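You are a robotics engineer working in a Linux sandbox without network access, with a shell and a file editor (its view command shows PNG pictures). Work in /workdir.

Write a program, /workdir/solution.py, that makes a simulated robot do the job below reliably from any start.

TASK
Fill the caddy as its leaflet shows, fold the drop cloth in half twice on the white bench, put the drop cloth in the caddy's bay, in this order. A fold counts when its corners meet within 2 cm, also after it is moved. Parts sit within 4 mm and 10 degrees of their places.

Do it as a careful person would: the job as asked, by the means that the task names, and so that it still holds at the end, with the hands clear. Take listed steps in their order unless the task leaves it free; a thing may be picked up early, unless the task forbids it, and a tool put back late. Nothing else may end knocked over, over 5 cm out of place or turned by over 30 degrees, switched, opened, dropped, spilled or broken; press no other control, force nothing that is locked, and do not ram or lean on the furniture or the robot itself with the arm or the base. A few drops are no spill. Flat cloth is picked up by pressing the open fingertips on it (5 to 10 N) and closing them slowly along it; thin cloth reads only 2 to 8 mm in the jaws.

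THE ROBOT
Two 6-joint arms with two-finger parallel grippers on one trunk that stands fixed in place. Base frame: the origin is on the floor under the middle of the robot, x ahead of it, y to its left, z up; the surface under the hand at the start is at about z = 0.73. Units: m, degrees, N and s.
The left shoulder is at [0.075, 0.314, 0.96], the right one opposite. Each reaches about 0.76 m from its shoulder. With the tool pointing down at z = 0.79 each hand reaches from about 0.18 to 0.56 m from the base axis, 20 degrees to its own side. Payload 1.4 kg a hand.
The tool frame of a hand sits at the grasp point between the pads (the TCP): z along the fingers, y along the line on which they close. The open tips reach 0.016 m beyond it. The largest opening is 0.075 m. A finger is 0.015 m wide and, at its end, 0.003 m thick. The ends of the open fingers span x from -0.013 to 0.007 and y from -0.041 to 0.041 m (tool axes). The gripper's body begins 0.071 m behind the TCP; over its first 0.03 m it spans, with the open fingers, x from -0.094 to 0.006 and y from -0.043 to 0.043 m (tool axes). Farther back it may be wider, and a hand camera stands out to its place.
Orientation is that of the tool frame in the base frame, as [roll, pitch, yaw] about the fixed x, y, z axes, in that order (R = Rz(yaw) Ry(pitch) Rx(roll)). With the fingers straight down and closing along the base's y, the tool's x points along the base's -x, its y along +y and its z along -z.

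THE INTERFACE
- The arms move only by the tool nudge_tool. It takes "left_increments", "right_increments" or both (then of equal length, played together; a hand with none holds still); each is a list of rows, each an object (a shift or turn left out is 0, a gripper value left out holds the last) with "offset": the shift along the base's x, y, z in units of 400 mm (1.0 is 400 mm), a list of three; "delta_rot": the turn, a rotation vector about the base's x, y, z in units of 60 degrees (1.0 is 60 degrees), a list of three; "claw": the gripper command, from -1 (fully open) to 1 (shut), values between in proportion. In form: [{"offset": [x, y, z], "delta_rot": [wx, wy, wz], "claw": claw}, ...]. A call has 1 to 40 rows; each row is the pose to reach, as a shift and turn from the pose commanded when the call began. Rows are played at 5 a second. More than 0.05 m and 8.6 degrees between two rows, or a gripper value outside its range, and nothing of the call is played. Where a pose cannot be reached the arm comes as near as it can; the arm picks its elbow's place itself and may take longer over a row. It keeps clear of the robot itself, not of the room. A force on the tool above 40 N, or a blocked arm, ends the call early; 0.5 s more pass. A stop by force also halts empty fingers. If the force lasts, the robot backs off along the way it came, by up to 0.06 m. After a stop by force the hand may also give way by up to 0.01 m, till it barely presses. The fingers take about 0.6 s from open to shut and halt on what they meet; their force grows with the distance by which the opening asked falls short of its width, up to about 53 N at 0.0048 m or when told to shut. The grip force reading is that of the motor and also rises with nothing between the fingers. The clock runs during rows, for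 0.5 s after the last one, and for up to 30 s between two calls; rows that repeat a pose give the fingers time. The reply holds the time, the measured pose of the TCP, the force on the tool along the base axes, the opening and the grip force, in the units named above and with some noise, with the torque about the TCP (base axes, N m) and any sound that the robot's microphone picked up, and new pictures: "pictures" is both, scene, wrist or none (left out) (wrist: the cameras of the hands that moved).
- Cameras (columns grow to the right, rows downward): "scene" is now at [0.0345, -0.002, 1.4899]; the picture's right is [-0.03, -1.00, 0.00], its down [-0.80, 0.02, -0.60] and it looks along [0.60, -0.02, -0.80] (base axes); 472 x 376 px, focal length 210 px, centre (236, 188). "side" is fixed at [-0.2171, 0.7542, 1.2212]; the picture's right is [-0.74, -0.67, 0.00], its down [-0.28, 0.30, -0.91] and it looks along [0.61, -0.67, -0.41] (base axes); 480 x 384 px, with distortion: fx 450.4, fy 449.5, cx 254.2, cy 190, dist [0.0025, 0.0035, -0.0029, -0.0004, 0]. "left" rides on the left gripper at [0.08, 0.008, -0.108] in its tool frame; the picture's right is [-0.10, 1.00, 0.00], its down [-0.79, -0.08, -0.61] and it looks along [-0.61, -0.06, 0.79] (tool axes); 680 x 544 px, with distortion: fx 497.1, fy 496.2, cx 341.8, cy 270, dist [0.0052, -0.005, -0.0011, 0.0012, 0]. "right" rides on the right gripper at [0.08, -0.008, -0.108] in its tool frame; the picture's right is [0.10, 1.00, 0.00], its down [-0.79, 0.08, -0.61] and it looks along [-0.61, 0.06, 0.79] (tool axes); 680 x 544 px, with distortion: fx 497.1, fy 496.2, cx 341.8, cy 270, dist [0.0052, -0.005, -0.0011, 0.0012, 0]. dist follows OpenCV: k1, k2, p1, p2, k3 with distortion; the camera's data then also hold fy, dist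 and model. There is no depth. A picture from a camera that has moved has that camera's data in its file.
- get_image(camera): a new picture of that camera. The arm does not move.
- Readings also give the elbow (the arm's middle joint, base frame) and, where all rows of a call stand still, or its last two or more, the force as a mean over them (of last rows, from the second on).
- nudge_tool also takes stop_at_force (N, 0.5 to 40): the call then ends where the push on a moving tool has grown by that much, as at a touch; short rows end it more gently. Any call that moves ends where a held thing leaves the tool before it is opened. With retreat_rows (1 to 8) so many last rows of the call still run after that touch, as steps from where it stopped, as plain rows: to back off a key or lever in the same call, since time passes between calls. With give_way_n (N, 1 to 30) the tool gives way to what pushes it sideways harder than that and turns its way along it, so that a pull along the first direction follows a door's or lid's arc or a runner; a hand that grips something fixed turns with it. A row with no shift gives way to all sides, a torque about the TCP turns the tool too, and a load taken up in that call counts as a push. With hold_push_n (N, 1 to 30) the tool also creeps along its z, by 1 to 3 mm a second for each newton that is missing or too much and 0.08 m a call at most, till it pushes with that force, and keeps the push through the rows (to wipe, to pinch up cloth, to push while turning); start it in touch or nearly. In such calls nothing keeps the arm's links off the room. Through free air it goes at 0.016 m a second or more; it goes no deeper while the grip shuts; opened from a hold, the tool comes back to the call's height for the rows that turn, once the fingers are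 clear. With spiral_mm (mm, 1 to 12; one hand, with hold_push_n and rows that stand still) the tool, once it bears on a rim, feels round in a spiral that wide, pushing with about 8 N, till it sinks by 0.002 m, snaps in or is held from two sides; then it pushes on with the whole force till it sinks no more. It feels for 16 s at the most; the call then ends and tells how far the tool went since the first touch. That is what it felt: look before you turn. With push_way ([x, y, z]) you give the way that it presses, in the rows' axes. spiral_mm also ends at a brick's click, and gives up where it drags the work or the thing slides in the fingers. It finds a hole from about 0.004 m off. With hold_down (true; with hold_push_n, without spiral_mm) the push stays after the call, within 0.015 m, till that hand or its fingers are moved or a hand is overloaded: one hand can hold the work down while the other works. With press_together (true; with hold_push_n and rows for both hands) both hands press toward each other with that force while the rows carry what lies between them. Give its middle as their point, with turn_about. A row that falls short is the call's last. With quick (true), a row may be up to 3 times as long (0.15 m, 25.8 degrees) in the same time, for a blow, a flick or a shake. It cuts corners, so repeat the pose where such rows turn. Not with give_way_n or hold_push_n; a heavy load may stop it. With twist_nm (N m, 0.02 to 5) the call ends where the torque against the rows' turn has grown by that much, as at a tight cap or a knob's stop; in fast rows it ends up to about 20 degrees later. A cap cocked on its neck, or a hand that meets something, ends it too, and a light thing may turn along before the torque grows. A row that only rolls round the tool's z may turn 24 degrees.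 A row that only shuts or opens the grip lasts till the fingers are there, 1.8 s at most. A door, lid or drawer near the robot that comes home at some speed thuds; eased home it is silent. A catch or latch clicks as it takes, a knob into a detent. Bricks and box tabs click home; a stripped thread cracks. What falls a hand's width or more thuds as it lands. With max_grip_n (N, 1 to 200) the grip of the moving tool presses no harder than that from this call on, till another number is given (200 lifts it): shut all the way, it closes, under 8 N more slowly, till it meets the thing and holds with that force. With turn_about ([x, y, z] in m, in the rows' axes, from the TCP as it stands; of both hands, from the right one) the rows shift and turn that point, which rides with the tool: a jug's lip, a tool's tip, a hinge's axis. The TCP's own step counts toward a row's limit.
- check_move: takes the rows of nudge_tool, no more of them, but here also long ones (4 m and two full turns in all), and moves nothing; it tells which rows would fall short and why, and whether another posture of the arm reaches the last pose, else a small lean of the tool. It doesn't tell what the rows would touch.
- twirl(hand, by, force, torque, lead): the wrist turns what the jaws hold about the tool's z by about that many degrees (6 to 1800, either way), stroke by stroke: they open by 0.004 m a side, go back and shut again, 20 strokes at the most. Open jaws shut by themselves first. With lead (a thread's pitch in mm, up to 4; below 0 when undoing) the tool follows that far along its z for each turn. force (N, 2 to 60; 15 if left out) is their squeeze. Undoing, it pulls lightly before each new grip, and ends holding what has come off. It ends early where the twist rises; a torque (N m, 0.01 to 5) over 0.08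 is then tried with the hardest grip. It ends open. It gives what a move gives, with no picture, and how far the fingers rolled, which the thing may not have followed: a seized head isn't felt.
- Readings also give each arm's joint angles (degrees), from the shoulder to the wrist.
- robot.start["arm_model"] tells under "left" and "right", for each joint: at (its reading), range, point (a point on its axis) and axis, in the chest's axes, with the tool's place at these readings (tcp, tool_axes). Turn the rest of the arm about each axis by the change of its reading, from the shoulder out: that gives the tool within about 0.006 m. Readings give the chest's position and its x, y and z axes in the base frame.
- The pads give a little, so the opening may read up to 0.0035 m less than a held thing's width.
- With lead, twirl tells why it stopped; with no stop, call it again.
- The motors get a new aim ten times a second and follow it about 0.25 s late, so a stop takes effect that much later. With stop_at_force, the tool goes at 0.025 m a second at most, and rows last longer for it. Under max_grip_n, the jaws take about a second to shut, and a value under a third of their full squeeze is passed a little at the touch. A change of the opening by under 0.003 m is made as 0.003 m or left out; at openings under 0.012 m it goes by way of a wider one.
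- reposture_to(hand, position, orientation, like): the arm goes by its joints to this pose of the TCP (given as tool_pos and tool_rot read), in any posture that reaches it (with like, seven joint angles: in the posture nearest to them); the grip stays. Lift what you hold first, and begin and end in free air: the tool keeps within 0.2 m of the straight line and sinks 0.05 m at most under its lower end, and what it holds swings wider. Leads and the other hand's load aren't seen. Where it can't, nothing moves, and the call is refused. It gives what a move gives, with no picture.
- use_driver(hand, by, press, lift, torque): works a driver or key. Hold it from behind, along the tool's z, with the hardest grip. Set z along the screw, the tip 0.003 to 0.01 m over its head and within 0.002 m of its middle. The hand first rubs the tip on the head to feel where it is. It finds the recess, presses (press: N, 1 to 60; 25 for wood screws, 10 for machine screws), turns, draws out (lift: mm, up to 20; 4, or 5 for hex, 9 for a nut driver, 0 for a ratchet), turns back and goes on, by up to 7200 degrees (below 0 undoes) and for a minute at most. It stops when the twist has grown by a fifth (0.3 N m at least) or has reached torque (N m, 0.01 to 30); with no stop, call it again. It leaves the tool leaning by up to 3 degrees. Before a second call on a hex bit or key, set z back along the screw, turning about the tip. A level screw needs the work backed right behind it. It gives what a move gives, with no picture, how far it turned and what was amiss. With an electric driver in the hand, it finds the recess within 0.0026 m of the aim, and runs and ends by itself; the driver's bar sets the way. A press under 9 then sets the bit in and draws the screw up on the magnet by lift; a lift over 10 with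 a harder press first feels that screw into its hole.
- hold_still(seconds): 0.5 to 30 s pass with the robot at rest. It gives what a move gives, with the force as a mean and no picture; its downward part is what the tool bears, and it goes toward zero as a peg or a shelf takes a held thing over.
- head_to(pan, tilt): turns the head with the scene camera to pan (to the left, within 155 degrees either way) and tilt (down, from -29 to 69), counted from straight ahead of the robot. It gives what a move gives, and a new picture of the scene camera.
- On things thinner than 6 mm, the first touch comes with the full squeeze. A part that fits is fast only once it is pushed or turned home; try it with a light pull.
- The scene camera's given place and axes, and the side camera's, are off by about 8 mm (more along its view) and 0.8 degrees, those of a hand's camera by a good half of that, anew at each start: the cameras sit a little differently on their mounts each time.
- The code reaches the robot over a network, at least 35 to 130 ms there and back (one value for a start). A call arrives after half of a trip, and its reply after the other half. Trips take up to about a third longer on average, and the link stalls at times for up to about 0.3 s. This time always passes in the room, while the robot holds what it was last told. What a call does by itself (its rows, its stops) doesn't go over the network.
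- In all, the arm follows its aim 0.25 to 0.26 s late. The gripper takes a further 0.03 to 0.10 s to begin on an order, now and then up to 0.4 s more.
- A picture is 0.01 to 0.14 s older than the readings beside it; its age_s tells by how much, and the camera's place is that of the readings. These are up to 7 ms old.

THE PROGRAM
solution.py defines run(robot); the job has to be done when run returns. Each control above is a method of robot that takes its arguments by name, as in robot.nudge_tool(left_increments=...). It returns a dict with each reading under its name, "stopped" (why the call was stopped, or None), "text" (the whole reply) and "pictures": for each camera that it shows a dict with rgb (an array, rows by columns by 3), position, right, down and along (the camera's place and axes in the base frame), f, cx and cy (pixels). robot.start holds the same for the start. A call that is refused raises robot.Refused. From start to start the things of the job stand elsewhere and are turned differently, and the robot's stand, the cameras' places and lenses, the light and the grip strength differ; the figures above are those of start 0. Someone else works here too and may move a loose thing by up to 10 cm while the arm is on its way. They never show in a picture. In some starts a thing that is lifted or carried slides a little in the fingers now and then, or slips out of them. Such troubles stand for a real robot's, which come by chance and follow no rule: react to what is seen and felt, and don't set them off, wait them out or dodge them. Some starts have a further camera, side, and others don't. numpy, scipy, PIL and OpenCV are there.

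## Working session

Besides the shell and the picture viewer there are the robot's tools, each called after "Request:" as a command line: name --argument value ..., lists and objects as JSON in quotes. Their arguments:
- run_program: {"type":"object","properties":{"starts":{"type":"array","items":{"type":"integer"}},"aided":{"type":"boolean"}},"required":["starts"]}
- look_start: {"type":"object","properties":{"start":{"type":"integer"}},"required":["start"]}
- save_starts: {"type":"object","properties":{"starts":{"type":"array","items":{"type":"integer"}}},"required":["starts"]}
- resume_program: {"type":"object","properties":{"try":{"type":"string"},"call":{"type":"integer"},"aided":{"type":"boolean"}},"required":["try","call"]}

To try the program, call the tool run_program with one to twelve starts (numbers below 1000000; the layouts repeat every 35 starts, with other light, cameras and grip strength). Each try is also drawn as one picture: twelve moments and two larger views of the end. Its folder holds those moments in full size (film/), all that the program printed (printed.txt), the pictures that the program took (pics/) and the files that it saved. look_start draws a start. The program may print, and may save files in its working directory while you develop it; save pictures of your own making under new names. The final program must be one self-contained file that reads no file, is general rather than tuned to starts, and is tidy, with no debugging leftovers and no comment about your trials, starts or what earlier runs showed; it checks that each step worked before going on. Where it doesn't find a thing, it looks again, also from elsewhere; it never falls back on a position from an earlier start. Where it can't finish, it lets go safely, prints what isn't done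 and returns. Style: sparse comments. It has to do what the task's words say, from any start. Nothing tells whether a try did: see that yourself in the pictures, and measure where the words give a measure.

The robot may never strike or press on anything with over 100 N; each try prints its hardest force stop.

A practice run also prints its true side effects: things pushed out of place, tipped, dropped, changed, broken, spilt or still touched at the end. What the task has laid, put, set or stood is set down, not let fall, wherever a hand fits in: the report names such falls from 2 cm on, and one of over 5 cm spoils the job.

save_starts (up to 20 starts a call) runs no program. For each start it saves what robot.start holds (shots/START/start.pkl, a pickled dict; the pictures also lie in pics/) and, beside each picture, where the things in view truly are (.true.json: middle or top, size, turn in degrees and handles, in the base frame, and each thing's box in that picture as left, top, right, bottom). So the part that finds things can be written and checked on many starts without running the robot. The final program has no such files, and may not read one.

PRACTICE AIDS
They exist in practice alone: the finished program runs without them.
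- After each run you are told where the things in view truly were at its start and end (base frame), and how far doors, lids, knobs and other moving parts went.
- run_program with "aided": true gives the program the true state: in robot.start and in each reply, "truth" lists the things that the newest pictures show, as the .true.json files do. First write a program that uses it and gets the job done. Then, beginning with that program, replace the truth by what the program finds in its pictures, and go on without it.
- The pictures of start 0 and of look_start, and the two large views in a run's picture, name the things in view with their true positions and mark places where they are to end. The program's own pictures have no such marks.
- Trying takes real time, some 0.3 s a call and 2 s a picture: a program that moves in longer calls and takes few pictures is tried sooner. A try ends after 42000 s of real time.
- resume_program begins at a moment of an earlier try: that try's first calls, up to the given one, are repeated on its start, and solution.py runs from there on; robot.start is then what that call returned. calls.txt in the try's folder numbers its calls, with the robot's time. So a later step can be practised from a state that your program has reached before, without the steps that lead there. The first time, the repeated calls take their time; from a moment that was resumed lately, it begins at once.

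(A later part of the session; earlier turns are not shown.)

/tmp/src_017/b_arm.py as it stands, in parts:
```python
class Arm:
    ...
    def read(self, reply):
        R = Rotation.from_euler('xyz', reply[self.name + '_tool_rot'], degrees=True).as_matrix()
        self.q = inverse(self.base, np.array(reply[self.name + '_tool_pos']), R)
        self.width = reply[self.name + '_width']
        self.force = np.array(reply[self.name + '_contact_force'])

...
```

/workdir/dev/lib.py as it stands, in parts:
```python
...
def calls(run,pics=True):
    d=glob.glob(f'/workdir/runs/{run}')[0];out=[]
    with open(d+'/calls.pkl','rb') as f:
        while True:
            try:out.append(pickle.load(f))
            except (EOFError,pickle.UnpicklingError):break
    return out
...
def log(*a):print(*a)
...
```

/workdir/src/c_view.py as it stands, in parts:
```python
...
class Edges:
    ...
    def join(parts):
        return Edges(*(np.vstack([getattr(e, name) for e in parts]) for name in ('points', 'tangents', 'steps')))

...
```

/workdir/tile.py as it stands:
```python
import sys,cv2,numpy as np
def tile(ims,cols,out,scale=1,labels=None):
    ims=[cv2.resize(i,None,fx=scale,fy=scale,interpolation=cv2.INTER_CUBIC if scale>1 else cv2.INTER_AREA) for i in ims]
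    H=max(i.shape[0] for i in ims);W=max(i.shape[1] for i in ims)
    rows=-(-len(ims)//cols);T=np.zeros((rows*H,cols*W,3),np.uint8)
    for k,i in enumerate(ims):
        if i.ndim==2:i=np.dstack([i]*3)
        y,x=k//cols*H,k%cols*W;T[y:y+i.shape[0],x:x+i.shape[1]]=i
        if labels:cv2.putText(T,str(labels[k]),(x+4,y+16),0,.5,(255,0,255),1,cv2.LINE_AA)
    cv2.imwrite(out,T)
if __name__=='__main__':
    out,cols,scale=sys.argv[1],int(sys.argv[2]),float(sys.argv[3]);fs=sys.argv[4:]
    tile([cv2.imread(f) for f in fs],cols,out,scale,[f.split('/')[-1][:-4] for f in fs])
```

Request:
run_program --starts '[1,2,3,5,7,8,12,13,15,16]' --aided true

```text
start 1: the program ran to its end; ended at 222 s after 118 calls; force stops 0; side effects: none; picture: runs/021_start1/film.png
truly, at the start (base frame, m): paint caddy middle [0.388, -0.405, 0.748], turned -81.0 degrees; red paint pot middle [0.282, 0.275, 0.764], turned -7.0 degrees; yellow paint pot middle [0.55, 0.272, 0.745], turned 87.0 degrees; green paint pot middle [0.23, 0.196, 0.764], turned 110.0 degrees; blue paint pot middle [0.359, 0.35, 0.752], turned -53.0 degrees; black paint pot middle [0.302, 0.342, 0.752], turned 129.0 degrees; stencil brush middle [0.475, 0.298, 0.791], turned -90.0 degrees; stencil brush middle [0.475, 0.246, 0.791], turned -90.0 degrees; stencil brush middle [0.475, 0.194, 0.791], turned -90.0 degrees; drop cloth middle [0.395, -0.02, 0.731], its own corners [[0.195, 0.127, 0.731], [0.197, -0.168, 0.731], [0.593, -0.166, 0.731], [0.593, 0.125, 0.731]], 99% lying open; white bench top [0.495, -0.27, 0.73], turned -90.0 degrees; caddy's bay top [0.442, -0.397, 0.736], turned -81.0 degrees; brown project board middle [0.37, 0.245, 0.745], turned -90.0 degrees; paint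 caddy leaflet middle [0.714, -0.039, 0.863], turned -90.0 degrees
truly, at the end (base frame, m): paint caddy middle [0.388, -0.405, 0.748], turned -81.0 degrees; red paint pot middle [0.282, 0.275, 0.764], turned -7.0 degrees; yellow paint pot middle [0.55, 0.272, 0.745], turned 87.0 degrees; green paint pot middle [0.23, 0.196, 0.764], turned 110.0 degrees; blue paint pot middle [0.359, 0.35, 0.752], turned -53.0 degrees; black paint pot middle [0.302, 0.342, 0.752], turned 129.0 degrees; stencil brush middle [0.475, 0.298, 0.791], turned -90.0 degrees; stencil brush middle [0.475, 0.246, 0.791], turned -90.0 degrees; stencil brush middle [0.475, 0.194, 0.791], turned -90.0 degrees; drop cloth middle [0.428, -0.393, 0.748], its own corners [[0.34, -0.372, 0.768], [0.333, -0.372, 0.737], [0.333, -0.377, 0.75], [0.354, -0.368, 0.755]], 24% lying open; white bench top [0.495, -0.27, 0.73], turned -90.0 degrees; caddy's bay top [0.442, -0.397, 0.736], turned -81.0 degrees

start 2: the program ran to its end; ended at 166 s after 86 calls; force stops 0; side effects: none; picture: runs/021_start2/film.png
truly, at the start (base frame, m): paint caddy middle [0.532, -0.352, 0.748], turned -73.0 degrees; red paint pot middle [0.638, 0.333, 0.745], turned 95.0 degrees; yellow paint pot middle [0.51, 0.31, 0.764], turned 71.0 degrees; green paint pot middle [0.354, 0.388, 0.745], turned 7.0 degrees; blue paint pot middle [0.295, 0.261, 0.752], turned -104.0 degrees; white paint pot middle [0.542, 0.205, 0.752], turned -159.0 degrees; black paint pot middle [0.552, 0.422, 0.752], turned 22.0 degrees; stencil brush middle [0.557, 0.351, 0.791], turned -84.0 degrees; stencil brush middle [0.563, 0.3, 0.791], turned -84.0 degrees; stencil brush middle [0.568, 0.248, 0.791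], turned -84.0 degrees; drop cloth middle [0.445, 0.03, 0.731], its own corners [[0.245, 0.177, 0.731], [0.247, -0.118, 0.731], [0.643, -0.116, 0.731], [0.643, 0.175, 0.731]], 99% lying open; white bench top [0.545, -0.22, 0.73], turned -90.0 degrees; caddy's bay top [0.585, -0.336, 0.736], turned -73.0 degrees; brown project board middle [0.459, 0.288, 0.745], turned -84.0 degrees
truly, at the end (base frame, m): paint caddy middle [0.532, -0.352, 0.748], turned -73.0 degrees; red paint pot middle [0.638, 0.333, 0.745], turned 95.0 degrees; yellow paint pot middle [0.51, 0.31, 0.764], turned 71.0 degrees; green paint pot middle [0.354, 0.388, 0.745], turned 7.0 degrees; blue paint pot middle [0.295, 0.261, 0.752], turned -104.0 degrees; white paint pot middle [0.542, 0.205, 0.752], turned -159.0 degrees; black paint pot middle [0.552, 0.422, 0.752], turned 22.0 degrees; stencil brush middle [0.557, 0.351, 0.791], turned -84.0 degrees; stencil brush middle [0.563, 0.3, 0.791], turned -84.0 degrees; stencil brush middle [0.568, 0.248, 0.791], turned -84.0 degrees; drop cloth middle [0.444, 0.016, 0.737], its own corners [[0.392, -0.038, 0.737], [0.341, -0.006, 0.731], [0.337, 0.01, 0.731], [0.372, -0.019, 0.739]], 27% lying open; white bench top [0.545, -0.22, 0.73], turned -90.0 degrees; brown project board middle [0.459, 0.288, 0.745], turned -84.0 degrees; paint caddy leaflet middle [0.76, 0.082, 0.863], turned -90.0 degrees
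ERR

start 3: the program ran to its end; ended at 100 s after 45 calls; force stops 0; side effects: none; picture: runs/021_start3/film.png
truly, at the start (base frame, m): paint caddy middle [0.483, -0.323, 0.748], turned 82.0 degrees; red paint pot middle [0.518, 0.361, 0.752], turned 51.0 degrees; yellow paint pot middle [0.646, 0.196, 0.752], turned -145.0 degrees; green paint pot middle [0.62, 0.272, 0.752], turned 55.0 degrees; blue paint pot middle [0.488, 0.179, 0.764], turned -91.0 degrees; white paint pot middle [0.393, 0.356, 0.745], turned 176.0 degrees; black paint pot middle [0.305, 0.362, 0.752], turned -56.0 degrees; stencil brush middle [0.543, 0.273, 0.791], turned -94.0 degrees; stencil brush middle [0.539, 0.221, 0.791], turned -94.0 degrees; stencil brush middle [0.535, 0.169, 0.791], turned -94.0 degrees; drop cloth middle [0.495, -0.02, 0.731], its own corners [[0.295, 0.127, 0.731], [0.297, -0.168, 0.731], [0.693, -0.166, 0.731], [0.693, 0.125, 0.731]], 99% lying open; white bench top [0.595, -0.27, 0.73], turned -90.0 degrees; caddy's bay top [0.428, -0.316, 0.736], turned 82.0 degrees; brown project board middle [0.434, 0.229, 0.745], turned -94.0 degrees
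truly, at the end (base frame, m): paint caddy middle [0.483, -0.323, 0.748], turned 82.0 degrees; red paint pot middle [0.518, 0.361, 0.752], turned 51.0 degrees; yellow paint pot middle [0.646, 0.196, 0.752], turned -145.0 degrees; green paint pot middle [0.62, 0.272, 0.752], turned 55.0 degrees; blue paint pot middle [0.409, 0.189, 0.764], turned -93.0 degrees; white paint pot middle [0.393, 0.356, 0.745], turned 176.0 degrees; black paint pot middle [0.305, 0.362, 0.752], turned -56.0 degrees; stencil brush middle [0.543, 0.273, 0.791], turned -94.0 degrees; stencil brush middle [0.539, 0.221, 0.791], turned -94.0 degrees; stencil brush middle [0.535, 0.169, 0.791], turned -94.0 degrees; drop cloth middle [0.447, -0.011, 0.742], its own corners [[0.404, -0.047, 0.74], [0.422, 0.022, 0.731], [0.417, 0.026, 0.731], [0.425, -0.016, 0.748]], 18% lying open; white bench top [0.595, -0.27, 0.73], turned -90.0 degrees; caddy's bay top [0.428, -0.316, 0.736], turned 82.0 degrees
ERR

start 5: the program ran to its end; ended at 222 s after 119 calls; force stops 0; side effects: none; picture: runs/021_start5/film.png
truly, at the start (base frame, m): paint caddy middle [0.509, -0.343, 0.748], turned 167.0 degrees; red paint pot middle [0.387, 0.524, 0.752], turned 116.0 degrees; yellow paint pot middle [0.31, 0.499, 0.752], turned -164.0 degrees; green paint pot middle [0.612, 0.471, 0.745], turned -72.0 degrees; blue paint pot middle [0.448, 0.435, 0.764], turned 38.0 degrees; white paint pot middle [0.331, 0.28, 0.753], turned -127.0 degrees; black paint pot middle [0.325, 0.405, 0.764], turned 84.0 degrees; stencil brush middle [0.535, 0.432, 0.791], turned -87.0 degrees; stencil brush middle [0.538, 0.38, 0.791], turned -87.0 degrees; stencil brush middle [0.541, 0.328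, 0.791], turned -87.0 degrees; drop cloth middle [0.445, 0.13, 0.731], its own corners [[0.245, 0.277, 0.731], [0.247, -0.018, 0.731], [0.643, -0.016, 0.731], [0.643, 0.275, 0.731]], 99% lying open; white bench top [0.545, -0.12, 0.73], turned -90.0 degrees; brown project board middle [0.433, 0.375, 0.745], turned -87.0 degrees
truly, at the end (base frame, m): paint caddy middle [0.509, -0.343, 0.748], turned 167.0 degrees; red paint pot middle [0.387, 0.524, 0.752], turned 116.0 degrees; yellow paint pot middle [0.31, 0.499, 0.752], turned -164.0 degrees; green paint pot middle [0.612, 0.471, 0.745], turned -72.0 degrees; blue paint pot middle [0.448, 0.435, 0.764], turned 38.0 degrees; white paint pot middle [0.403, 0.281, 0.752], turned -69.0 degrees; black paint pot middle [0.325, 0.405, 0.764], turned 84.0 degrees; stencil brush middle [0.535, 0.432, 0.791], turned -87.0 degrees; stencil brush middle [0.538, 0.38, 0.791], turned -87.0 degrees; stencil brush middle [0.541, 0.328, 0.791], turned -87.0 degrees; drop cloth middle [0.505, -0.389, 0.747], its own corners [[0.563, -0.291, 0.751], [0.562, -0.335, 0.741], [0.578, -0.311, 0.738], [0.564, -0.292, 0.748]], 23% lying open; white bench top [0.545, -0.12, 0.73], turned -90.0 degrees; caddy's bay top [0.497, -0.396, 0.736], turned 167.0 degrees

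start 7: the program ran to its end; ended at 52 s after 30 calls; force stops 0; side effects: drop cloth is still touched; picture: runs/021_start7/film.png
truly, at the start (base frame, m): paint caddy middle [0.419, -0.316, 0.748], turned -94.0 degrees; red paint pot middle [0.333, 0.286, 0.764], turned 71.0 degrees; yellow paint pot middle [0.566, 0.276, 0.752], turned 147.0 degrees; green paint pot middle [0.38, 0.372, 0.752], turned 52.0 degrees; blue paint pot middle [0.483, 0.399, 0.752], turned -45.0 degrees; white paint pot middle [0.235, 0.415, 0.752], turned -143.0 degrees; black paint pot middle [0.268, 0.224, 0.764], turned -127.0 degrees; stencil brush middle [0.469, 0.334, 0.791], turned -85.0 degrees; stencil brush middle [0.474, 0.283, 0.791], turned -85.0 degrees; stencil brush middle [0.479, 0.231, 0.791], turned -85.0 degrees; drop cloth middle [0.431, 0.046, 0.732], its own corners [[0.24, 0.199, 0.75], [0.226, -0.092, 0.731], [0.623, -0.109, 0.731], [0.635, 0.181, 0.731]], 100% lying open; white bench top [0.545, -0.22, 0.73], turned -90.0 degrees; caddy's bay top [0.474, -0.319, 0.736], turned -94.0 degrees; brown project board middle [0.369, 0.273, 0.745], turned -85.0 degrees
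truly, at the end (base frame, m): paint caddy middle [0.419, -0.316, 0.748], turned -94.0 degrees; red paint pot middle [0.333, 0.286, 0.764], turned 71.0 degrees; yellow paint pot middle [0.566, 0.276, 0.752], turned 147.0 degrees; green paint pot middle [0.38, 0.372, 0.752], turned 52.0 degrees; blue paint pot middle [0.483, 0.399, 0.752], turned -45.0 degrees; white paint pot middle [0.235, 0.415, 0.752], turned -143.0 degrees; black paint pot middle [0.268, 0.224, 0.764], turned -127.0 degrees; stencil brush middle [0.469, 0.334, 0.791], turned -85.0 degrees; stencil brush middle [0.474, 0.283, 0.791], turned -85.0 degrees; stencil brush middle [0.479, 0.231, 0.791], turned -85.0 degrees; drop cloth middle [0.439, -0.034, 0.732], its own corners [[0.282, 0.048, 0.733], [0.431, -0.209, 0.733], [0.436, -0.207, 0.732], [0.285, 0.049, 0.731]], 51% lying open; white bench top [0.545, -0.22, 0.73], turned -90.0 degrees; brown project board middle [0.369, 0.273, 0.745], turned -85.0 degrees; paint caddy leaflet middle [0.763, 0.074, 0.863], turned -93.0 degrees; tile collage leaflet middle [0.614, 0.08, 0.508], turned -90.0 degrees
ERR

start 8: the program ran to its end; ended at 89 s after 41 calls; force stops 0; side effects: drop cloth is still touched; picture: runs/021_start8/film.png
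truly, at the start (base frame, m): paint caddy middle [0.437, -0.273, 0.748], turned -94.0 degrees; red paint pot middle [0.31, 0.425, 0.752], turned -180.0 degrees; yellow paint pot middle [0.407, 0.43, 0.752], turned 80.0 degrees; green paint pot middle [0.593, 0.278, 0.745], turned -83.0 degrees; blue paint pot middle [0.293, 0.256, 0.764], turned 173.0 degrees; white paint pot middle [0.55, 0.4, 0.752], turned -136.0 degrees; black paint pot middle [0.21, 0.289, 0.752], turned -1.0 degrees; stencil brush middle [0.515, 0.341, 0.791], turned -84.0 degrees; stencil brush middle [0.521, 0.29, 0.791], turned -84.0 degrees; stencil brush middle [0.526, 0.238, 0.791], turned -84.0 degrees; drop cloth middle [0.445, 0.049, 0.731], its own corners [[0.236, 0.182, 0.731], [0.257, -0.112, 0.731], [0.653, -0.083, 0.731], [0.632, 0.206, 0.731]], 100% lying open; caddy's bay top [0.492, -0.277, 0.736], turned -94.0 degrees; brown project board middle [0.416, 0.279, 0.745], turned -84.0 degrees
truly, at the end (base frame, m): paint caddy middle [0.437, -0.273, 0.748], turned -94.0 degrees; red paint pot middle [0.31, 0.425, 0.752], turned -180.0 degrees; yellow paint pot middle [0.407, 0.43, 0.752], turned 80.0 degrees; green paint pot middle [0.593, 0.278, 0.745], turned -83.0 degrees; blue paint pot middle [0.293, 0.256, 0.764], turned 173.0 degrees; white paint pot middle [0.55, 0.4, 0.752], turned -136.0 degrees; black paint pot middle [0.21, 0.289, 0.752], turned -1.0 degrees; stencil brush middle [0.515, 0.341, 0.791], turned -84.0 degrees; stencil brush middle [0.521, 0.29, 0.791], turned -84.0 degrees; stencil brush middle [0.526, 0.238, 0.791], turned -84.0 degrees; drop cloth middle [0.473, 0.031, 0.739], its own corners [[0.386, -0.034, 0.761], [0.353, 0.005, 0.731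], [0.381, 0.029, 0.731], [0.545, 0.101, 0.731]], 27% lying open; white bench top [0.545, -0.22, 0.73], turned -90.0 degrees; caddy's bay top [0.492, -0.277, 0.736], turned -94.0 degrees; brown project board middle [0.416, 0.279, 0.745], turned -84.0 degrees; paint caddy leaflet middle [0.773, 0.022, 0.863], turned -89.0 degrees
ERR

start 12: the program ran to its end; ended at 73 s after 38 calls; force stops 0; side effects: drop cloth is still touched; picture: runs/021_start12/film.png
truly, at the start (base frame, m): paint caddy middle [0.463, -0.342, 0.748], turned -95.0 degrees; red paint pot middle [0.3, 0.4, 0.752], turned 131.0 degrees; yellow paint pot middle [0.246, 0.281, 0.764], turned 99.0 degrees; green paint pot middle [0.268, 0.222, 0.764], turned -112.0 degrees; blue paint pot middle [0.575, 0.367, 0.752], turned 54.0 degrees; white paint pot middle [0.485, 0.413, 0.752], turned -81.0 degrees; black paint pot middle [0.553, 0.236, 0.752], turned -104.0 degrees; stencil brush middle [0.487, 0.341, 0.791], turned -87.0 degrees; stencil brush middle [0.49, 0.289, 0.791], turned -87.0 degrees; stencil brush middle [0.493, 0.237, 0.791], turned -87.0 degrees; drop cloth middle [0.445, 0.03, 0.731], its own corners [[0.245, 0.177, 0.731], [0.247, -0.118, 0.731], [0.643, -0.116, 0.731], [0.643, 0.175, 0.731]], 99% lying open; white bench top [0.545, -0.22, 0.73], turned -90.0 degrees; caddy's bay top [0.518, -0.347, 0.736], turned -95.0 degrees; brown project board middle [0.385, 0.283, 0.745], turned -87.0 degrees
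truly, at the end (base frame, m): paint caddy middle [0.463, -0.342, 0.748], turned -95.0 degrees; red paint pot middle [0.3, 0.4, 0.752], turned 131.0 degrees; yellow paint pot middle [0.246, 0.281, 0.764], turned 99.0 degrees; green paint pot middle [0.268, 0.222, 0.764], turned -112.0 degrees; blue paint pot middle [0.575, 0.367, 0.752], turned 54.0 degrees; white paint pot middle [0.485, 0.413, 0.752], turned -81.0 degrees; black paint pot middle [0.553, 0.236, 0.752], turned -104.0 degrees; stencil brush middle [0.487, 0.341, 0.791], turned -87.0 degrees; stencil brush middle [0.49, 0.289, 0.791], turned -87.0 degrees; stencil brush middle [0.493, 0.237, 0.791], turned -87.0 degrees; drop cloth middle [0.457, -0.032, 0.757], its own corners [[0.395, -0.117, 0.816], [0.344, -0.052, 0.731], [0.331, -0.024, 0.731], [0.396, -0.115, 0.811]], 28% lying open; white bench top [0.545, -0.22, 0.73], turned -90.0 degrees; caddy's bay top [0.518, -0.347, 0.736], turned -95.0 degrees; brown project board middle [0.385, 0.283, 0.745], turned -87.0 degrees; paint caddy leaflet middle [0.771, 0.034, 0.863], turned -90.0 degrees; tile collage leaflet middle [0.614, 0.08, 0.508], turned -90.0 degrees
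ERR

start 13: the program ran to its end; ended at 77 s after 36 calls; force stops 0; side effects: drop cloth is still touched; picture: runs/021_start13/film.png
truly, at the start (base frame, m): paint caddy middle [0.467, -0.285, 0.748], turned -172.0 degrees; red paint pot middle [0.314, 0.478, 0.752], turned 119.0 degrees; yellow paint pot middle [0.387, 0.371, 0.764], turned -169.0 degrees; green paint pot middle [0.574, 0.453, 0.752], turned -55.0 degrees; blue paint pot middle [0.566, 0.374, 0.752], turned -176.0 degrees; white paint pot middle [0.475, 0.53, 0.752], turned -91.0 degrees; black paint pot middle [0.427, 0.317, 0.764], turned -116.0 degrees; stencil brush middle [0.486, 0.424, 0.791], turned -94.0 degrees; stencil brush middle [0.483, 0.372, 0.791], turned -94.0 degrees; stencil brush middle [0.479, 0.32, 0.791], turned -94.0 degrees; drop cloth middle [0.445, 0.13, 0.731], its own corners [[0.245, 0.277, 0.731], [0.247, -0.018, 0.731], [0.643, -0.016, 0.731], [0.643, 0.275, 0.731]], 99% lying open; white bench top [0.545, -0.12, 0.73], turned -90.0 degrees; caddy's bay top [0.474, -0.34, 0.736], turned -172.0 degrees; brown project board middle [0.378, 0.38, 0.745], turned -94.0 degrees
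truly, at the end (base frame, m): paint caddy middle [0.467, -0.285, 0.748], turned -172.0 degrees; red paint pot middle [0.314, 0.478, 0.752], turned 119.0 degrees; yellow paint pot middle [0.387, 0.371, 0.764], turned -169.0 degrees; green paint pot middle [0.574, 0.453, 0.752], turned -55.0 degrees; blue paint pot middle [0.566, 0.374, 0.752], turned -176.0 degrees; white paint pot middle [0.475, 0.53, 0.752], turned -91.0 degrees; black paint pot middle [0.427, 0.317, 0.764], turned -116.0 degrees; stencil brush middle [0.486, 0.424, 0.791], turned -94.0 degrees; stencil brush middle [0.483, 0.372, 0.791], turned -94.0 degrees; stencil brush middle [0.479, 0.32, 0.791], turned -94.0 degrees; drop cloth middle [0.475, 0.053, 0.754], its own corners [[0.408, -0.043, 0.794], [0.359, 0.058, 0.732], [0.351, 0.071, 0.731], [0.412, -0.038, 0.796]], 29% lying open; white bench top [0.545, -0.12, 0.73], turned -90.0 degrees; caddy's bay top [0.474, -0.34, 0.736], turned -172.0 degrees; paint caddy leaflet middle [0.769, 0.144, 0.863], turned -89.0 degrees; brown project board middle [0.378, 0.38, 0.745], turned -94.0 degrees
ERR

start 15: the program ran to its end; ended at 233 s after 119 calls; force stops 0; side effects: none; picture: runs/021_start15/film.png
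truly, at the start (base frame, m): paint caddy middle [0.398, -0.405, 0.748], turned 14.0 degrees; red paint pot middle [0.582, 0.341, 0.745], turned 93.0 degrees; yellow paint pot middle [0.458, 0.252, 0.764], turned 102.0 degrees; green paint pot middle [0.354, 0.42, 0.752], turned -46.0 degrees; blue paint pot middle [0.591, 0.286, 0.752], turned 74.0 degrees; white paint pot middle [0.467, 0.431, 0.752], turned -70.0 degrees; black paint pot middle [0.412, 0.223, 0.764], turned -72.0 degrees; stencil brush middle [0.497, 0.347, 0.791], turned -85.0 degrees; stencil brush middle [0.502, 0.295, 0.791], turned -85.0 degrees; stencil brush middle [0.506, 0.243, 0.791], turned -85.0 degrees; drop cloth middle [0.445, 0.03, 0.731], its own corners [[0.245, 0.177, 0.731], [0.247, -0.118, 0.731], [0.643, -0.116, 0.731], [0.643, 0.175, 0.731]], 99% lying open; white bench top [0.545, -0.22, 0.73], turned -90.0 degrees; caddy's bay top [0.385, -0.351, 0.736], turned 14.0 degrees; brown project board middle [0.397, 0.286, 0.745], turned -85.0 degrees
truly, at the end (base frame, m): paint caddy middle [0.398, -0.405, 0.748], turned 14.0 degrees; red paint pot middle [0.582, 0.341, 0.745], turned 93.0 degrees; yellow paint pot middle [0.458, 0.252, 0.764], turned 102.0 degrees; green paint pot middle [0.354, 0.42, 0.752], turned -46.0 degrees; blue paint pot middle [0.591, 0.286, 0.752], turned 74.0 degrees; white paint pot middle [0.467, 0.431, 0.752], turned -70.0 degrees; black paint pot middle [0.412, 0.223, 0.764], turned -72.0 degrees; stencil brush middle [0.497, 0.347, 0.791], turned -85.0 degrees; stencil brush middle [0.502, 0.295, 0.791], turned -85.0 degrees; stencil brush middle [0.506, 0.243, 0.791], turned -85.0 degrees; drop cloth middle [0.376, -0.333, 0.746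], its own corners [[0.385, -0.229, 0.747], [0.411, -0.224, 0.745], [0.412, -0.247, 0.74], [0.402, -0.236, 0.749]], 26% lying open; white bench top [0.545, -0.22, 0.73], turned -90.0 degrees; caddy's bay top [0.385, -0.351, 0.736], turned 14.0 degrees

start 16: the program ran to its end; ended at 144 s after 73 calls; force stops 0; side effects: drop cloth is still touched; picture: runs/021_start16/film.png
truly, at the start (base frame, m): paint caddy middle [0.483, -0.393, 0.748], turned 79.0 degrees; red paint pot middle [0.581, 0.352, 0.752], turned 19.0 degrees; yellow paint pot middle [0.272, 0.334, 0.752], turned 32.0 degrees; green paint pot middle [0.412, 0.368, 0.752], turned 144.0 degrees; blue paint pot middle [0.596, 0.193, 0.752], turned -18.0 degrees; white paint pot middle [0.401, 0.254, 0.764], turned 37.0 degrees; black paint pot middle [0.237, 0.202, 0.764], turned -17.0 degrees; stencil brush middle [0.474, 0.279, 0.791], turned -95.0 degrees; stencil brush middle [0.47, 0.227, 0.791], turned -95.0 degrees; stencil brush middle [0.466, 0.176, 0.791], turned -95.0 degrees; drop cloth middle [0.445, -0.02, 0.731], its own corners [[0.245, 0.127, 0.731], [0.247, -0.168, 0.731], [0.643, -0.166, 0.731], [0.643, 0.125, 0.731]], 99% lying open; white bench top [0.545, -0.27, 0.73], turned -90.0 degrees; caddy's bay top [0.429, -0.383, 0.736], turned 79.0 degrees; brown project board middle [0.365, 0.236, 0.745], turned -95.0 degrees
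truly, at the end (base frame, m): paint caddy middle [0.483, -0.393, 0.748], turned 79.0 degrees; red paint pot middle [0.581, 0.352, 0.752], turned 19.0 degrees; yellow paint pot middle [0.272, 0.334, 0.752], turned 32.0 degrees; green paint pot middle [0.412, 0.368, 0.752], turned 144.0 degrees; blue paint pot middle [0.596, 0.193, 0.752], turned -18.0 degrees; white paint pot middle [0.401, 0.254, 0.764], turned 37.0 degrees; black paint pot middle [0.237, 0.202, 0.764], turned -17.0 degrees; stencil brush middle [0.474, 0.279, 0.791], turned -95.0 degrees; stencil brush middle [0.47, 0.227, 0.791], turned -95.0 degrees; stencil brush middle [0.466, 0.176, 0.791], turned -95.0 degrees; drop cloth middle [0.447, -0.005, 0.744], its own corners [[0.423, 0.01, 0.76], [0.414, -0.024, 0.734], [0.42, -0.047, 0.731], [0.403, -0.004, 0.755]], 19% lying open; white bench top [0.545, -0.27, 0.73], turned -90.0 degrees; caddy's bay top [0.429, -0.383, 0.736], turned 79.0 degrees; brown project board middle [0.365, 0.236, 0.745], turned -95.0 degrees; paint caddy leaflet middle [0.765, 0.046, 0.863], turned -85.0 degrees; tile collage leaflet middle [0.614, 0.03, 0.508], turned -90.0 degrees
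ERR
```

```bash
cd /workdir; for s in 1 2 3 5 7 8 12 13 15 16; do echo "== $s"; grep -E ">>|Error|Trouble:|Blocked:|Dropped" runs/021_start$s/log.txt | grep -v ">> \(hem\|up\|hang\|over\|bay\|in bay\|S 11\)" | cut -c6-150; done
```

```text
== 1
 FOLD1 [[-1,-3],[-1,-5]] K1 from left tip [[-7,-184],[-6,-181]]
 S 5 [[-18,9,287],[-9,45,27],[-14,51,20],[-15,15,285]] w 0.0045 0.0022
 S 9 [[170,3,103],[18,52,1],[8,60,1],[172,9,101]] w 0.0045 0.0022
 S 13 [[60,57,25],[12,55,1],[2,63,1],[60,63,23]] w 0.0042 0.0022
 FOLD2 (0.042, 25, 0.022, 'back', 0.012) 16 [[-1,0,10],[4,-6,-4],[-6,2,-4],[3,3,0]] z 1
 REL (0.042, 45, 0.012, 'back') got 43 20 [[1,2,8],[-6,-10,-6],[3,-1,-3],[1,8,1]] z 1
 change [[3,2],[-10,-4],[9,-3],[-2,5]] mean [3,-1]
 REL (0.042, 25, 0.034, 'back') got 24 27 [[1,4,3],[-11,-13,-4],[8,0,0],[2,9,0]] z 1
 change [[0,2],[-5,-4],[5,1],[1,1]] mean [0,-10]
 REL (0.034, 25, 0.022, 'back') got 24 35 [[2,6,8],[-11,-18,-7],[9,-4,0],[0,15,0]] z 1
 change [[1,2],[0,-4],[1,-4],[-2,6]] mean [5,-3]
 REL (0.042, 0, 0.012, 'back') got -0 25 [[2,-1,10],[-5,-8,-13],[5,-1,1],[-2,11,3]] z 1
 change [[0,-7],[6,9],[-4,3],[-2,-5]] mean [11,-4]
 laid 53 [[10,2,18],[-15,-12,-26],[4,-3,6],[1,13,2]] z 17
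 BAY (0.042, 25, 0.022) got 21 32 [[0,0,16],[-1,-7,-15],[4,-8,-2],[-2,14,3]] z 7
== 2
 FOLD1 [[-1,-3],[-1,-4]] K1 from left tip [[-12,-184],[-11,-181]]
 S 5 [[-20,6,289],[-11,41,28],[-13,65,11],[-19,10,288]] w 0.0022 0.0022
 S 9 [[172,9,97],[27,59,1],[7,79,1],[172,13,97]] w 0.0022 0.0022
 S 13 [[64,60,14],[19,62,1],[-1,83,1],[63,64,14]] w 0.0022 0.0022
 FOLD2 (0.042, 45, 0.012, 'back', 0.012) 46 [[10,-11,-1],[-6,-7,-4],[-23,16,-4],[19,2,8]] z 1
 REL (0.042, 25, 0.022, 'back') got 25 49 [[8,-11,1],[-20,-5,-1],[-17,13,-1],[29,3,0]] z 1
 change [[-2,0],[-14,2],[6,-4],[10,2]] mean [2,2]
 REL (0.042, 45, 0.028, 'back') got 44 58 [[6,-12,2],[-15,-1,-3],[-24,12,0],[33,1,-1]] z 1
 change [[-2,-1],[4,4],[-7,-1],[5,-2]] mean [-3,-5]
 REL (0.042, 45, 0.014, 'out') got 44 73 [[40,-5,3],[-20,-4,-3],[-32,8,-3],[13,1,5]] z 1
 change [[34,6],[-5,-3],[-8,-3],[-20,0]] mean [1,7]
path>.Trouble: too bad
== 3
 FOLD1 [[0,-9],[-3,-9]] K1 from left tip [[-19,-182],[-19,-173]]
 S 5 [[-52,93,129],[59,129,1],[52,134,1],[-44,112,125]] w 0.0 0.0021
 S 9 [[91,73,6],[62,131,1],[55,133,1],[94,93,23]] w 0.0 0.0021
 S 13 [[72,62,12],[54,130,1],[48,132,0],[74,101,16]] w 0.0 0.0021
 FOLD2 (0.042, 25, 0.034, 'back', 0.02) 75 [[10,-44,2],[-8,25,-7],[-15,26,-7],[13,-7,10]] z 1
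path>.Trouble: too bad
== 5
 FOLD1 [[-4,-1],[-3,-10]] K1 from left tip [[-10,-183],[-6,-182]]
 S 5 [[-21,0,293],[-10,36,27],[-14,52,13],[-20,7,294]] w 0.0026 0.0023
 S 9 [[170,3,105],[16,47,1],[-3,61,1],[171,10,107]] w 0.0026 0.0023
 S 13 [[48,51,23],[14,49,1],[-6,63,1],[50,59,24]] w 0.0023 0.0023
 FOLD2 (0.034, 25, 0.022, 'back', 0.012) 33 [[10,-6,6],[4,-4,-5],[-16,11,-5],[2,-1,3]] z 1
 REL (0.042, 45, 0.028, 'back') got 43 27 [[7,-8,8],[-4,3,-9],[-5,10,-9],[2,-5,10]] z 1
 change [[-3,-2],[-8,7],[11,-2],[0,-4]] mean [-5,-1]
 REL (0.042, 25, 0.022, 'back') got 25 31 [[6,-8,9],[-7,8,-14],[-3,7,-3],[5,-7,8]] z 1
 change [[-1,0],[-3,5],[2,-3],[3,-2]] mean [16,-8]
 REL (0.054, 45, 0.012, 'back') got 43 32 [[4,-9,10],[-1,9,-16],[-2,8,-1],[0,-8,7]] z 1
 change [[-2,-1],[6,1],[1,1],[-5,-1]] mean [12,6]
 REL (0.042, 25, 0.034, 'back') got 24 39 [[4,-13,6],[1,22,-11],[-8,3,-2],[3,-12,5]] z 1
 change [[0,-4],[2,14],[-5,-6],[3,-4]] mean [-2,-4]
 laid 48 [[13,-13,6],[-14,21,-16],[-5,5,0],[6,-13,11]] z 33
 BAY (0.042, 25, 0.034) got 29 45 [[7,-15,7],[-2,28,-3],[-12,1,-6],[6,-14,4]] z 8
== 7
 FOLD1 [[-1,-3],[-1,-5]] K1 from left tip [[-14,-182],[-13,-179]]
path>.Trouble: lack
== 8
 FOLD1 [[-2,-6],[-2,-7]] K1 from left tip [[-8,-183],[-6,-178]]
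 S 5 [[-18,2,288],[-10,49,27],[25,106,1],[-23,255,140]] w 0.0028 0.0023
 S 9 [[176,0,82],[12,71,1],[27,106,1],[139,245,1]] w 0.0028 0.0023
 S 13 [[62,53,30],[13,70,1],[25,105,1],[131,249,1]] w 0.0028 0.0023
path>.Trouble: the left hand cannot reach
== 12
 FOLD1 [[0,-4],[-1,-5]] K1 from left tip [[11,-181],[11,-178]]
 S 5 [[-16,-6,287],[-7,27,29],[-12,40,18],[-14,-4,283]] w 0.004 0.0022
 S 9 [[163,-6,112],[37,32,1],[11,47,1],[164,-3,108]] w 0.004 0.0022
path>.Trouble: the left hand cannot reach
== 13
 FOLD1 [[-1,-3],[-1,-6]] K1 from left tip [[-4,-184],[-3,-181]]
 S 5 [[-20,-3,285],[0,47,30],[0,59,22],[-19,3,288]] w 0.0032 0.0022
 S 9 [[180,-3,97],[25,57,2],[13,65,1],[182,4,100]] w 0.0032 0.0022
path>.Trouble: the right hand cannot reach
== 15
 FOLD1 [[0,-7],[-6,-10]] K1 from left tip [[7,-183],[7,-177]]
 S 5 [[-20,-3,284],[-12,56,19],[-13,57,17],[-19,3,279]] w 0.0038 0.0023
 S 9 [[168,-2,99],[10,56,2],[-2,60,1],[169,4,94]] w 0.0038 0.0023
 S 13 [[56,51,35],[6,57,2],[-6,63,1],[55,57,30]] w 0.0038 0.0023
 FOLD2 (0.042, 25, 0.034, 'back', 0.012) 22 [[5,-6,5],[1,2,-2],[-11,8,-2],[5,-4,0]] z 1
 REL (0.042, 45, 0.028, 'back') got 43 25 [[7,-7,7],[-1,1,-2],[-10,9,-4],[3,-3,0]] z 1
 change [[2,-1],[-2,-1],[2,1],[-2,1]] mean [-6,0]
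 REL (0.042, 45, 0.012, 'back') got 44 33 [[10,-8,9],[-11,-5,-16],[-2,12,-1],[3,1,8]] z 2
 change [[3,-1],[-11,-7],[8,3],[0,4]] mean [-6,5]
 REL (0.042, 0, 0.012, 'back') got -1 26 [[6,-11,3],[0,-3,-2],[-3,11,-7],[-3,3,8]] z 3
 change [[-3,-3],[11,2],[-1,-1],[-6,2]] mean [9,4]
 REL (0.034, 25, 0.022, 'back') got 25 35 [[13,-12,3],[-1,-3,-1],[-11,12,-7],[-2,3,3]] z 5
 change [[6,-1],[0,1],[-8,1],[1,-1]] mean [1,2]
 laid 30 [[2,-16,-1],[-2,-1,-1],[-4,14,-4],[4,3,7]] z 33
 BAY (0.042, 25, 0.022) got 27 33 [[16,-9,2],[-11,-8,0],[-6,15,-5],[1,2,4]] z 10
== 16
 FOLD1 [[-2,-3],[-3,-9]] K1 from left tip [[12,-184],[14,-180]]
 S 5 [[-87,104,127],[83,104,1],[81,113,1],[-52,138,116]] w 0.0 0.0022
 S 9 [[71,97,20],[87,104,1],[83,113,1],[79,135,8]] w 0.0 0.0022
 S 13 [[59,101,15],[81,106,1],[78,116,1],[69,136,3]] w 0.0 0.0022
 FOLD2 (0.042, 45, 0.028, 'back', 0.012) 40 [[-13,-14,10],[10,-9,-5],[6,1,-5],[-3,23,-1]] z 1
 REL (0.042, 25, 0.022, 'back') got 21 51 [[3,27,7],[7,-22,-3],[2,-15,-3],[-11,10,1]] z 1
 change [[15,42],[-3,-13],[-4,-15],[-8,-13]] mean [8,17]
 REL (0.054, 45, 0.012, 'back') got 41 65 [[-7,27,15],[3,-7,-11],[20,-24,-14],[-16,4,10]] z 1
 change [[-10,0],[-3,15],[18,-9],[-5,-6]] mean [8,-36]
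path>.Trouble: too bad
```

```bash
cd /workdir && python - <<'E'
exec(open('/workdir/dev/lib.py').read())
ims=[]
for s in (1,2,15):
    L=open(f'runs/021_start{s}/log.txt').read().split('\n')
    ns=[int(l.split()[2]) for l in L if l.strip().startswith('CLOTH S ')]
    C=calls(f'021_start{s}'); print(s,ns)
    for n in ns[:2]+ns[3:]:
        p=C[n][2].get('pictures',{})
        if 'side' in p: im=cv2.imdecode(p['side']['rgb'],1)[...,::-1][40:340,60:435]
        else:
            for j in range(n,0,-1):
                p=C[j][2].get('pictures') or {}
                if 'scene' in p: break
            im=cv2.imdecode(p['scene']['rgb'],1)[...,::-1][76:376,50:425]
        ims.append(cv2.resize(im,(500,400),interpolation=cv2.INTER_CUBIC))
cv2.imwrite('/tmp/s.png',np.vstack([np.hstack(ims[i:i+3]) for i in (0,3,6)]))
E
```

```text
1 [33, 35, 37, 39]
2 [32, 34, 36, 38]
15 [32, 34, 36, 38]
```

View /tmp/s.png

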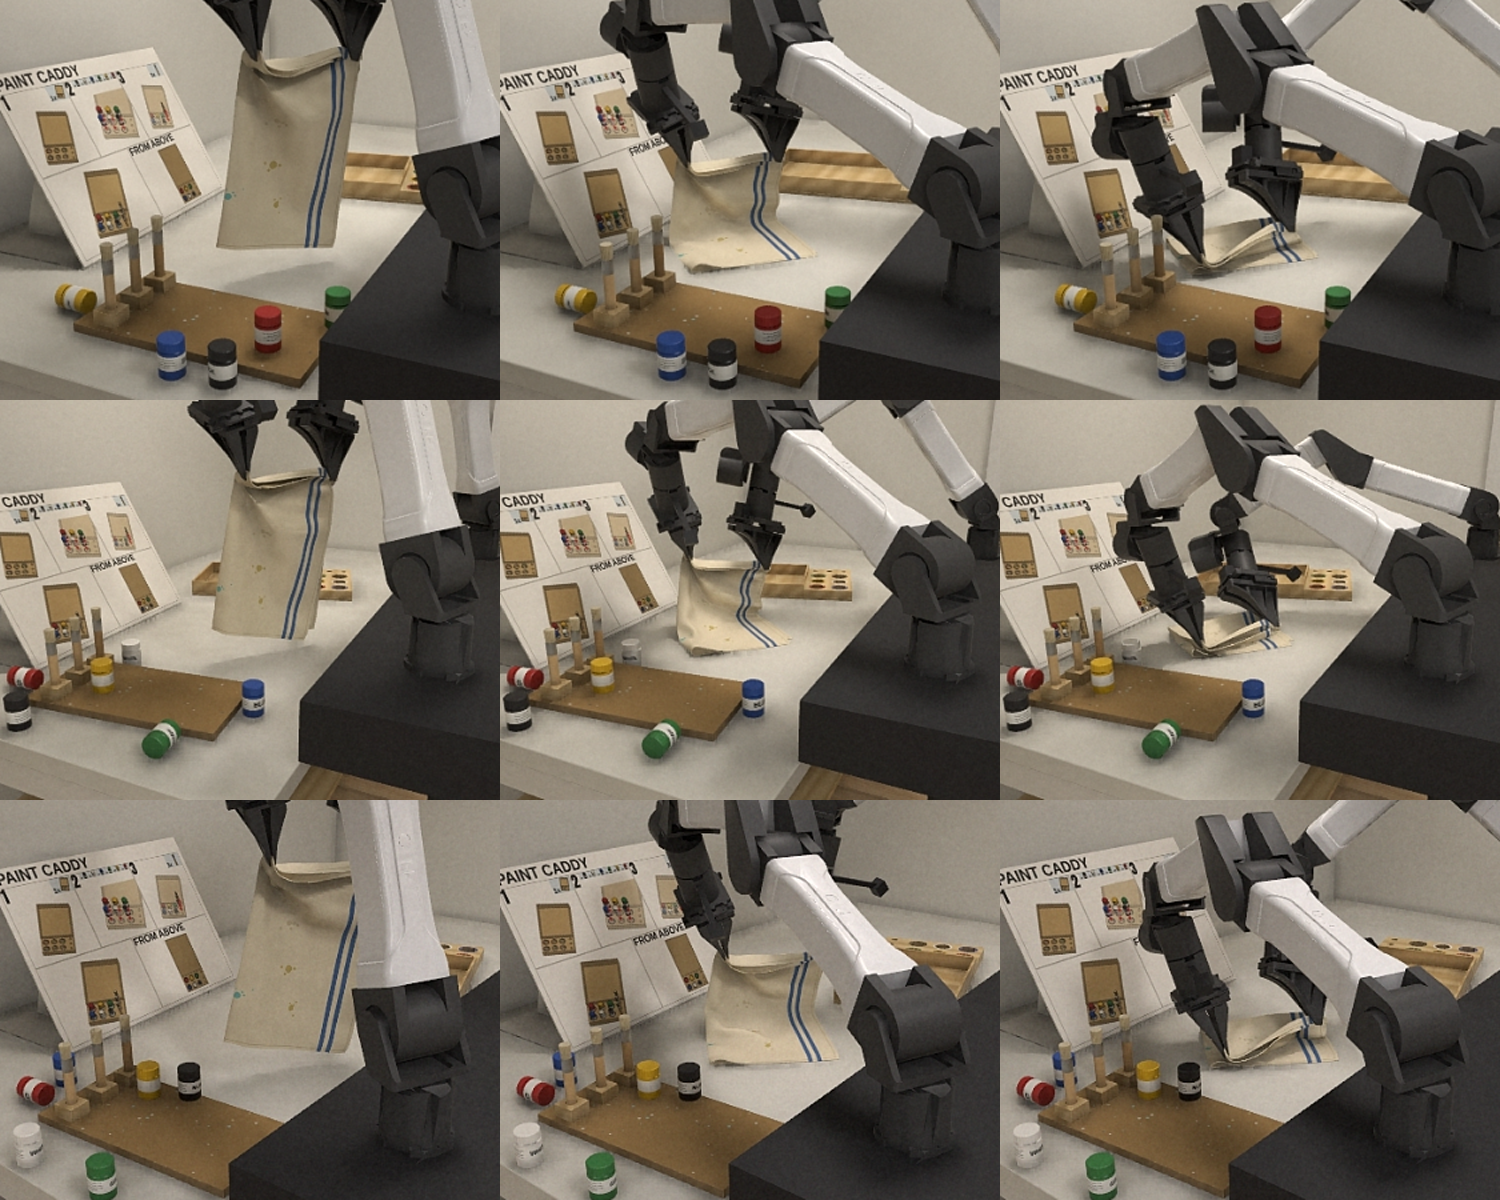

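```bash
cd /workdir && cat > /tmp/hem.py <<'E'
exec(open('/workdir/dev/lib.py').read())
run=sys.argv[1];ims=[]
for spec in sys.argv[2:]:
    s,k=(spec+':0').split(':')[:2]
    L=open(f'runs/{run}_start{s}/log.txt').read().split('\n');C=calls(f'{run}_start{s}')
    i=[j for j,l in enumerate(L) if ' closing ' in l][int(k)]
    print(spec);print('\n'.join(l[:170] for l in L[i-2:i+4] if 'CLOTH' not in l))
    for l in (L[i-2],L[i]):
        p=C[int(l.split()[0])][2]['pictures']['right'];im=cv2.imdecode(p['rgb'],1)[...,::-1][100:400,170:550].copy();cv2.putText(im,spec,(4,16),0,.5,(0,0,255),2);ims.append(im)
while len(ims)%4: ims.append(ims[0]*0)
cv2.imwrite('/tmp/s.png',np.vstack([np.hstack(ims[i:i+4]) for i in range(0,len(ims),4)]))
E
python /tmp/hem.py 021 3 16 8 2 1 15; grep -h ">> hem" runs/021_start{5,12,13}/log.txt | head -20
```

```text
3
25 over right p [ 0.5355 -0.092   0.8107] pitch 10.7 F [10.   4.7  0. ] w 0.0502 g 0.0 stop None
27 pressed right p [ 0.5206 -0.0966  0.7941] pitch 11.5 F [0.6 0.3 1.9] w 0.0502 g 0.2 stop None
28 closing right p [ 0.5072 -0.1112  0.7809] pitch 9.4 F [-4.2 -2.2  1.3] w 0.0000 g 44.4 stop None
29 eased right p [ 0.5058 -0.1121  0.7802] pitch 9.7 F [ 5.   1.6 -2.3] w 0.0000 g 44.3 stop None
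   >> hem (0.042, 0.015, 0.003, 7) w 0.0 [[-266,-101,-33],[29,-112,-35],[32,-103,-35],[-266,-91,-35]]
   >> hem (0.034, 0.015, 0.003, 7) w 0.0026 [[-3,-12,0],[265,-20,-1],[272,-10,-3],[-2,-5,1]]
   >> hem (0.042, 0.015, 0.0045, 8) w 0.0076 [[0,-23,12],[-12,-16,-4],[-3,-1,-1],[-3,-17,13]]
   >> hem (0.042, 0.015, 0.0045, 8) w 0.0063 [[-5,-25,25],[-3,-8,-2],[-4,-4,-1],[-6,-25,24]]
   >> hem (0.054, 0.015, 0.0045, 8) w 0.0066 [[-9,-21,37],[-6,-1,12],[-8,-1,17],[-11,-18,38]]
   >> hem (0.042, 0.015, 0.0045, 8) w 0.005 [[-5,-26,36],[-3,-4,-1],[-7,-7,14],[-5,-26,33]]
   >> hem (0.042, 0.015, 0.0045, 8) w 0.0076 [[-3,-25,23],[-4,9,-2],[-7,-7,9],[-5,-21,25]]
   >> hem (0.042, 0.015, 0.003, 7) w 0.0042 [[-4,-18,4],[254,-7,-1],[264,5,-2],[-2,-16,0]]
   >> hem (0.042, 0.015, 0.003, 7) w 0.0035 [[-1,-20,0],[251,-19,-2],[264,-7,-2],[0,-14,2]]Traceback (most recent call last):
  File "/tmp/hem.py", line 9, in <module>
    p=C[int(l.split()[0])][2]['pictures']['right'];im=cv2.imdecode(p['rgb'],1)[...,::-1][100:400,170:550].copy();cv2.putText(im,spec,(4,16),0,.5,(0,0,255),2);ims.append(im)
      ~~~~~~~~~~~~~~~~~~~~~~~~~~~~~~~~~~~^^^^^^^^^
KeyError: 'right'
```

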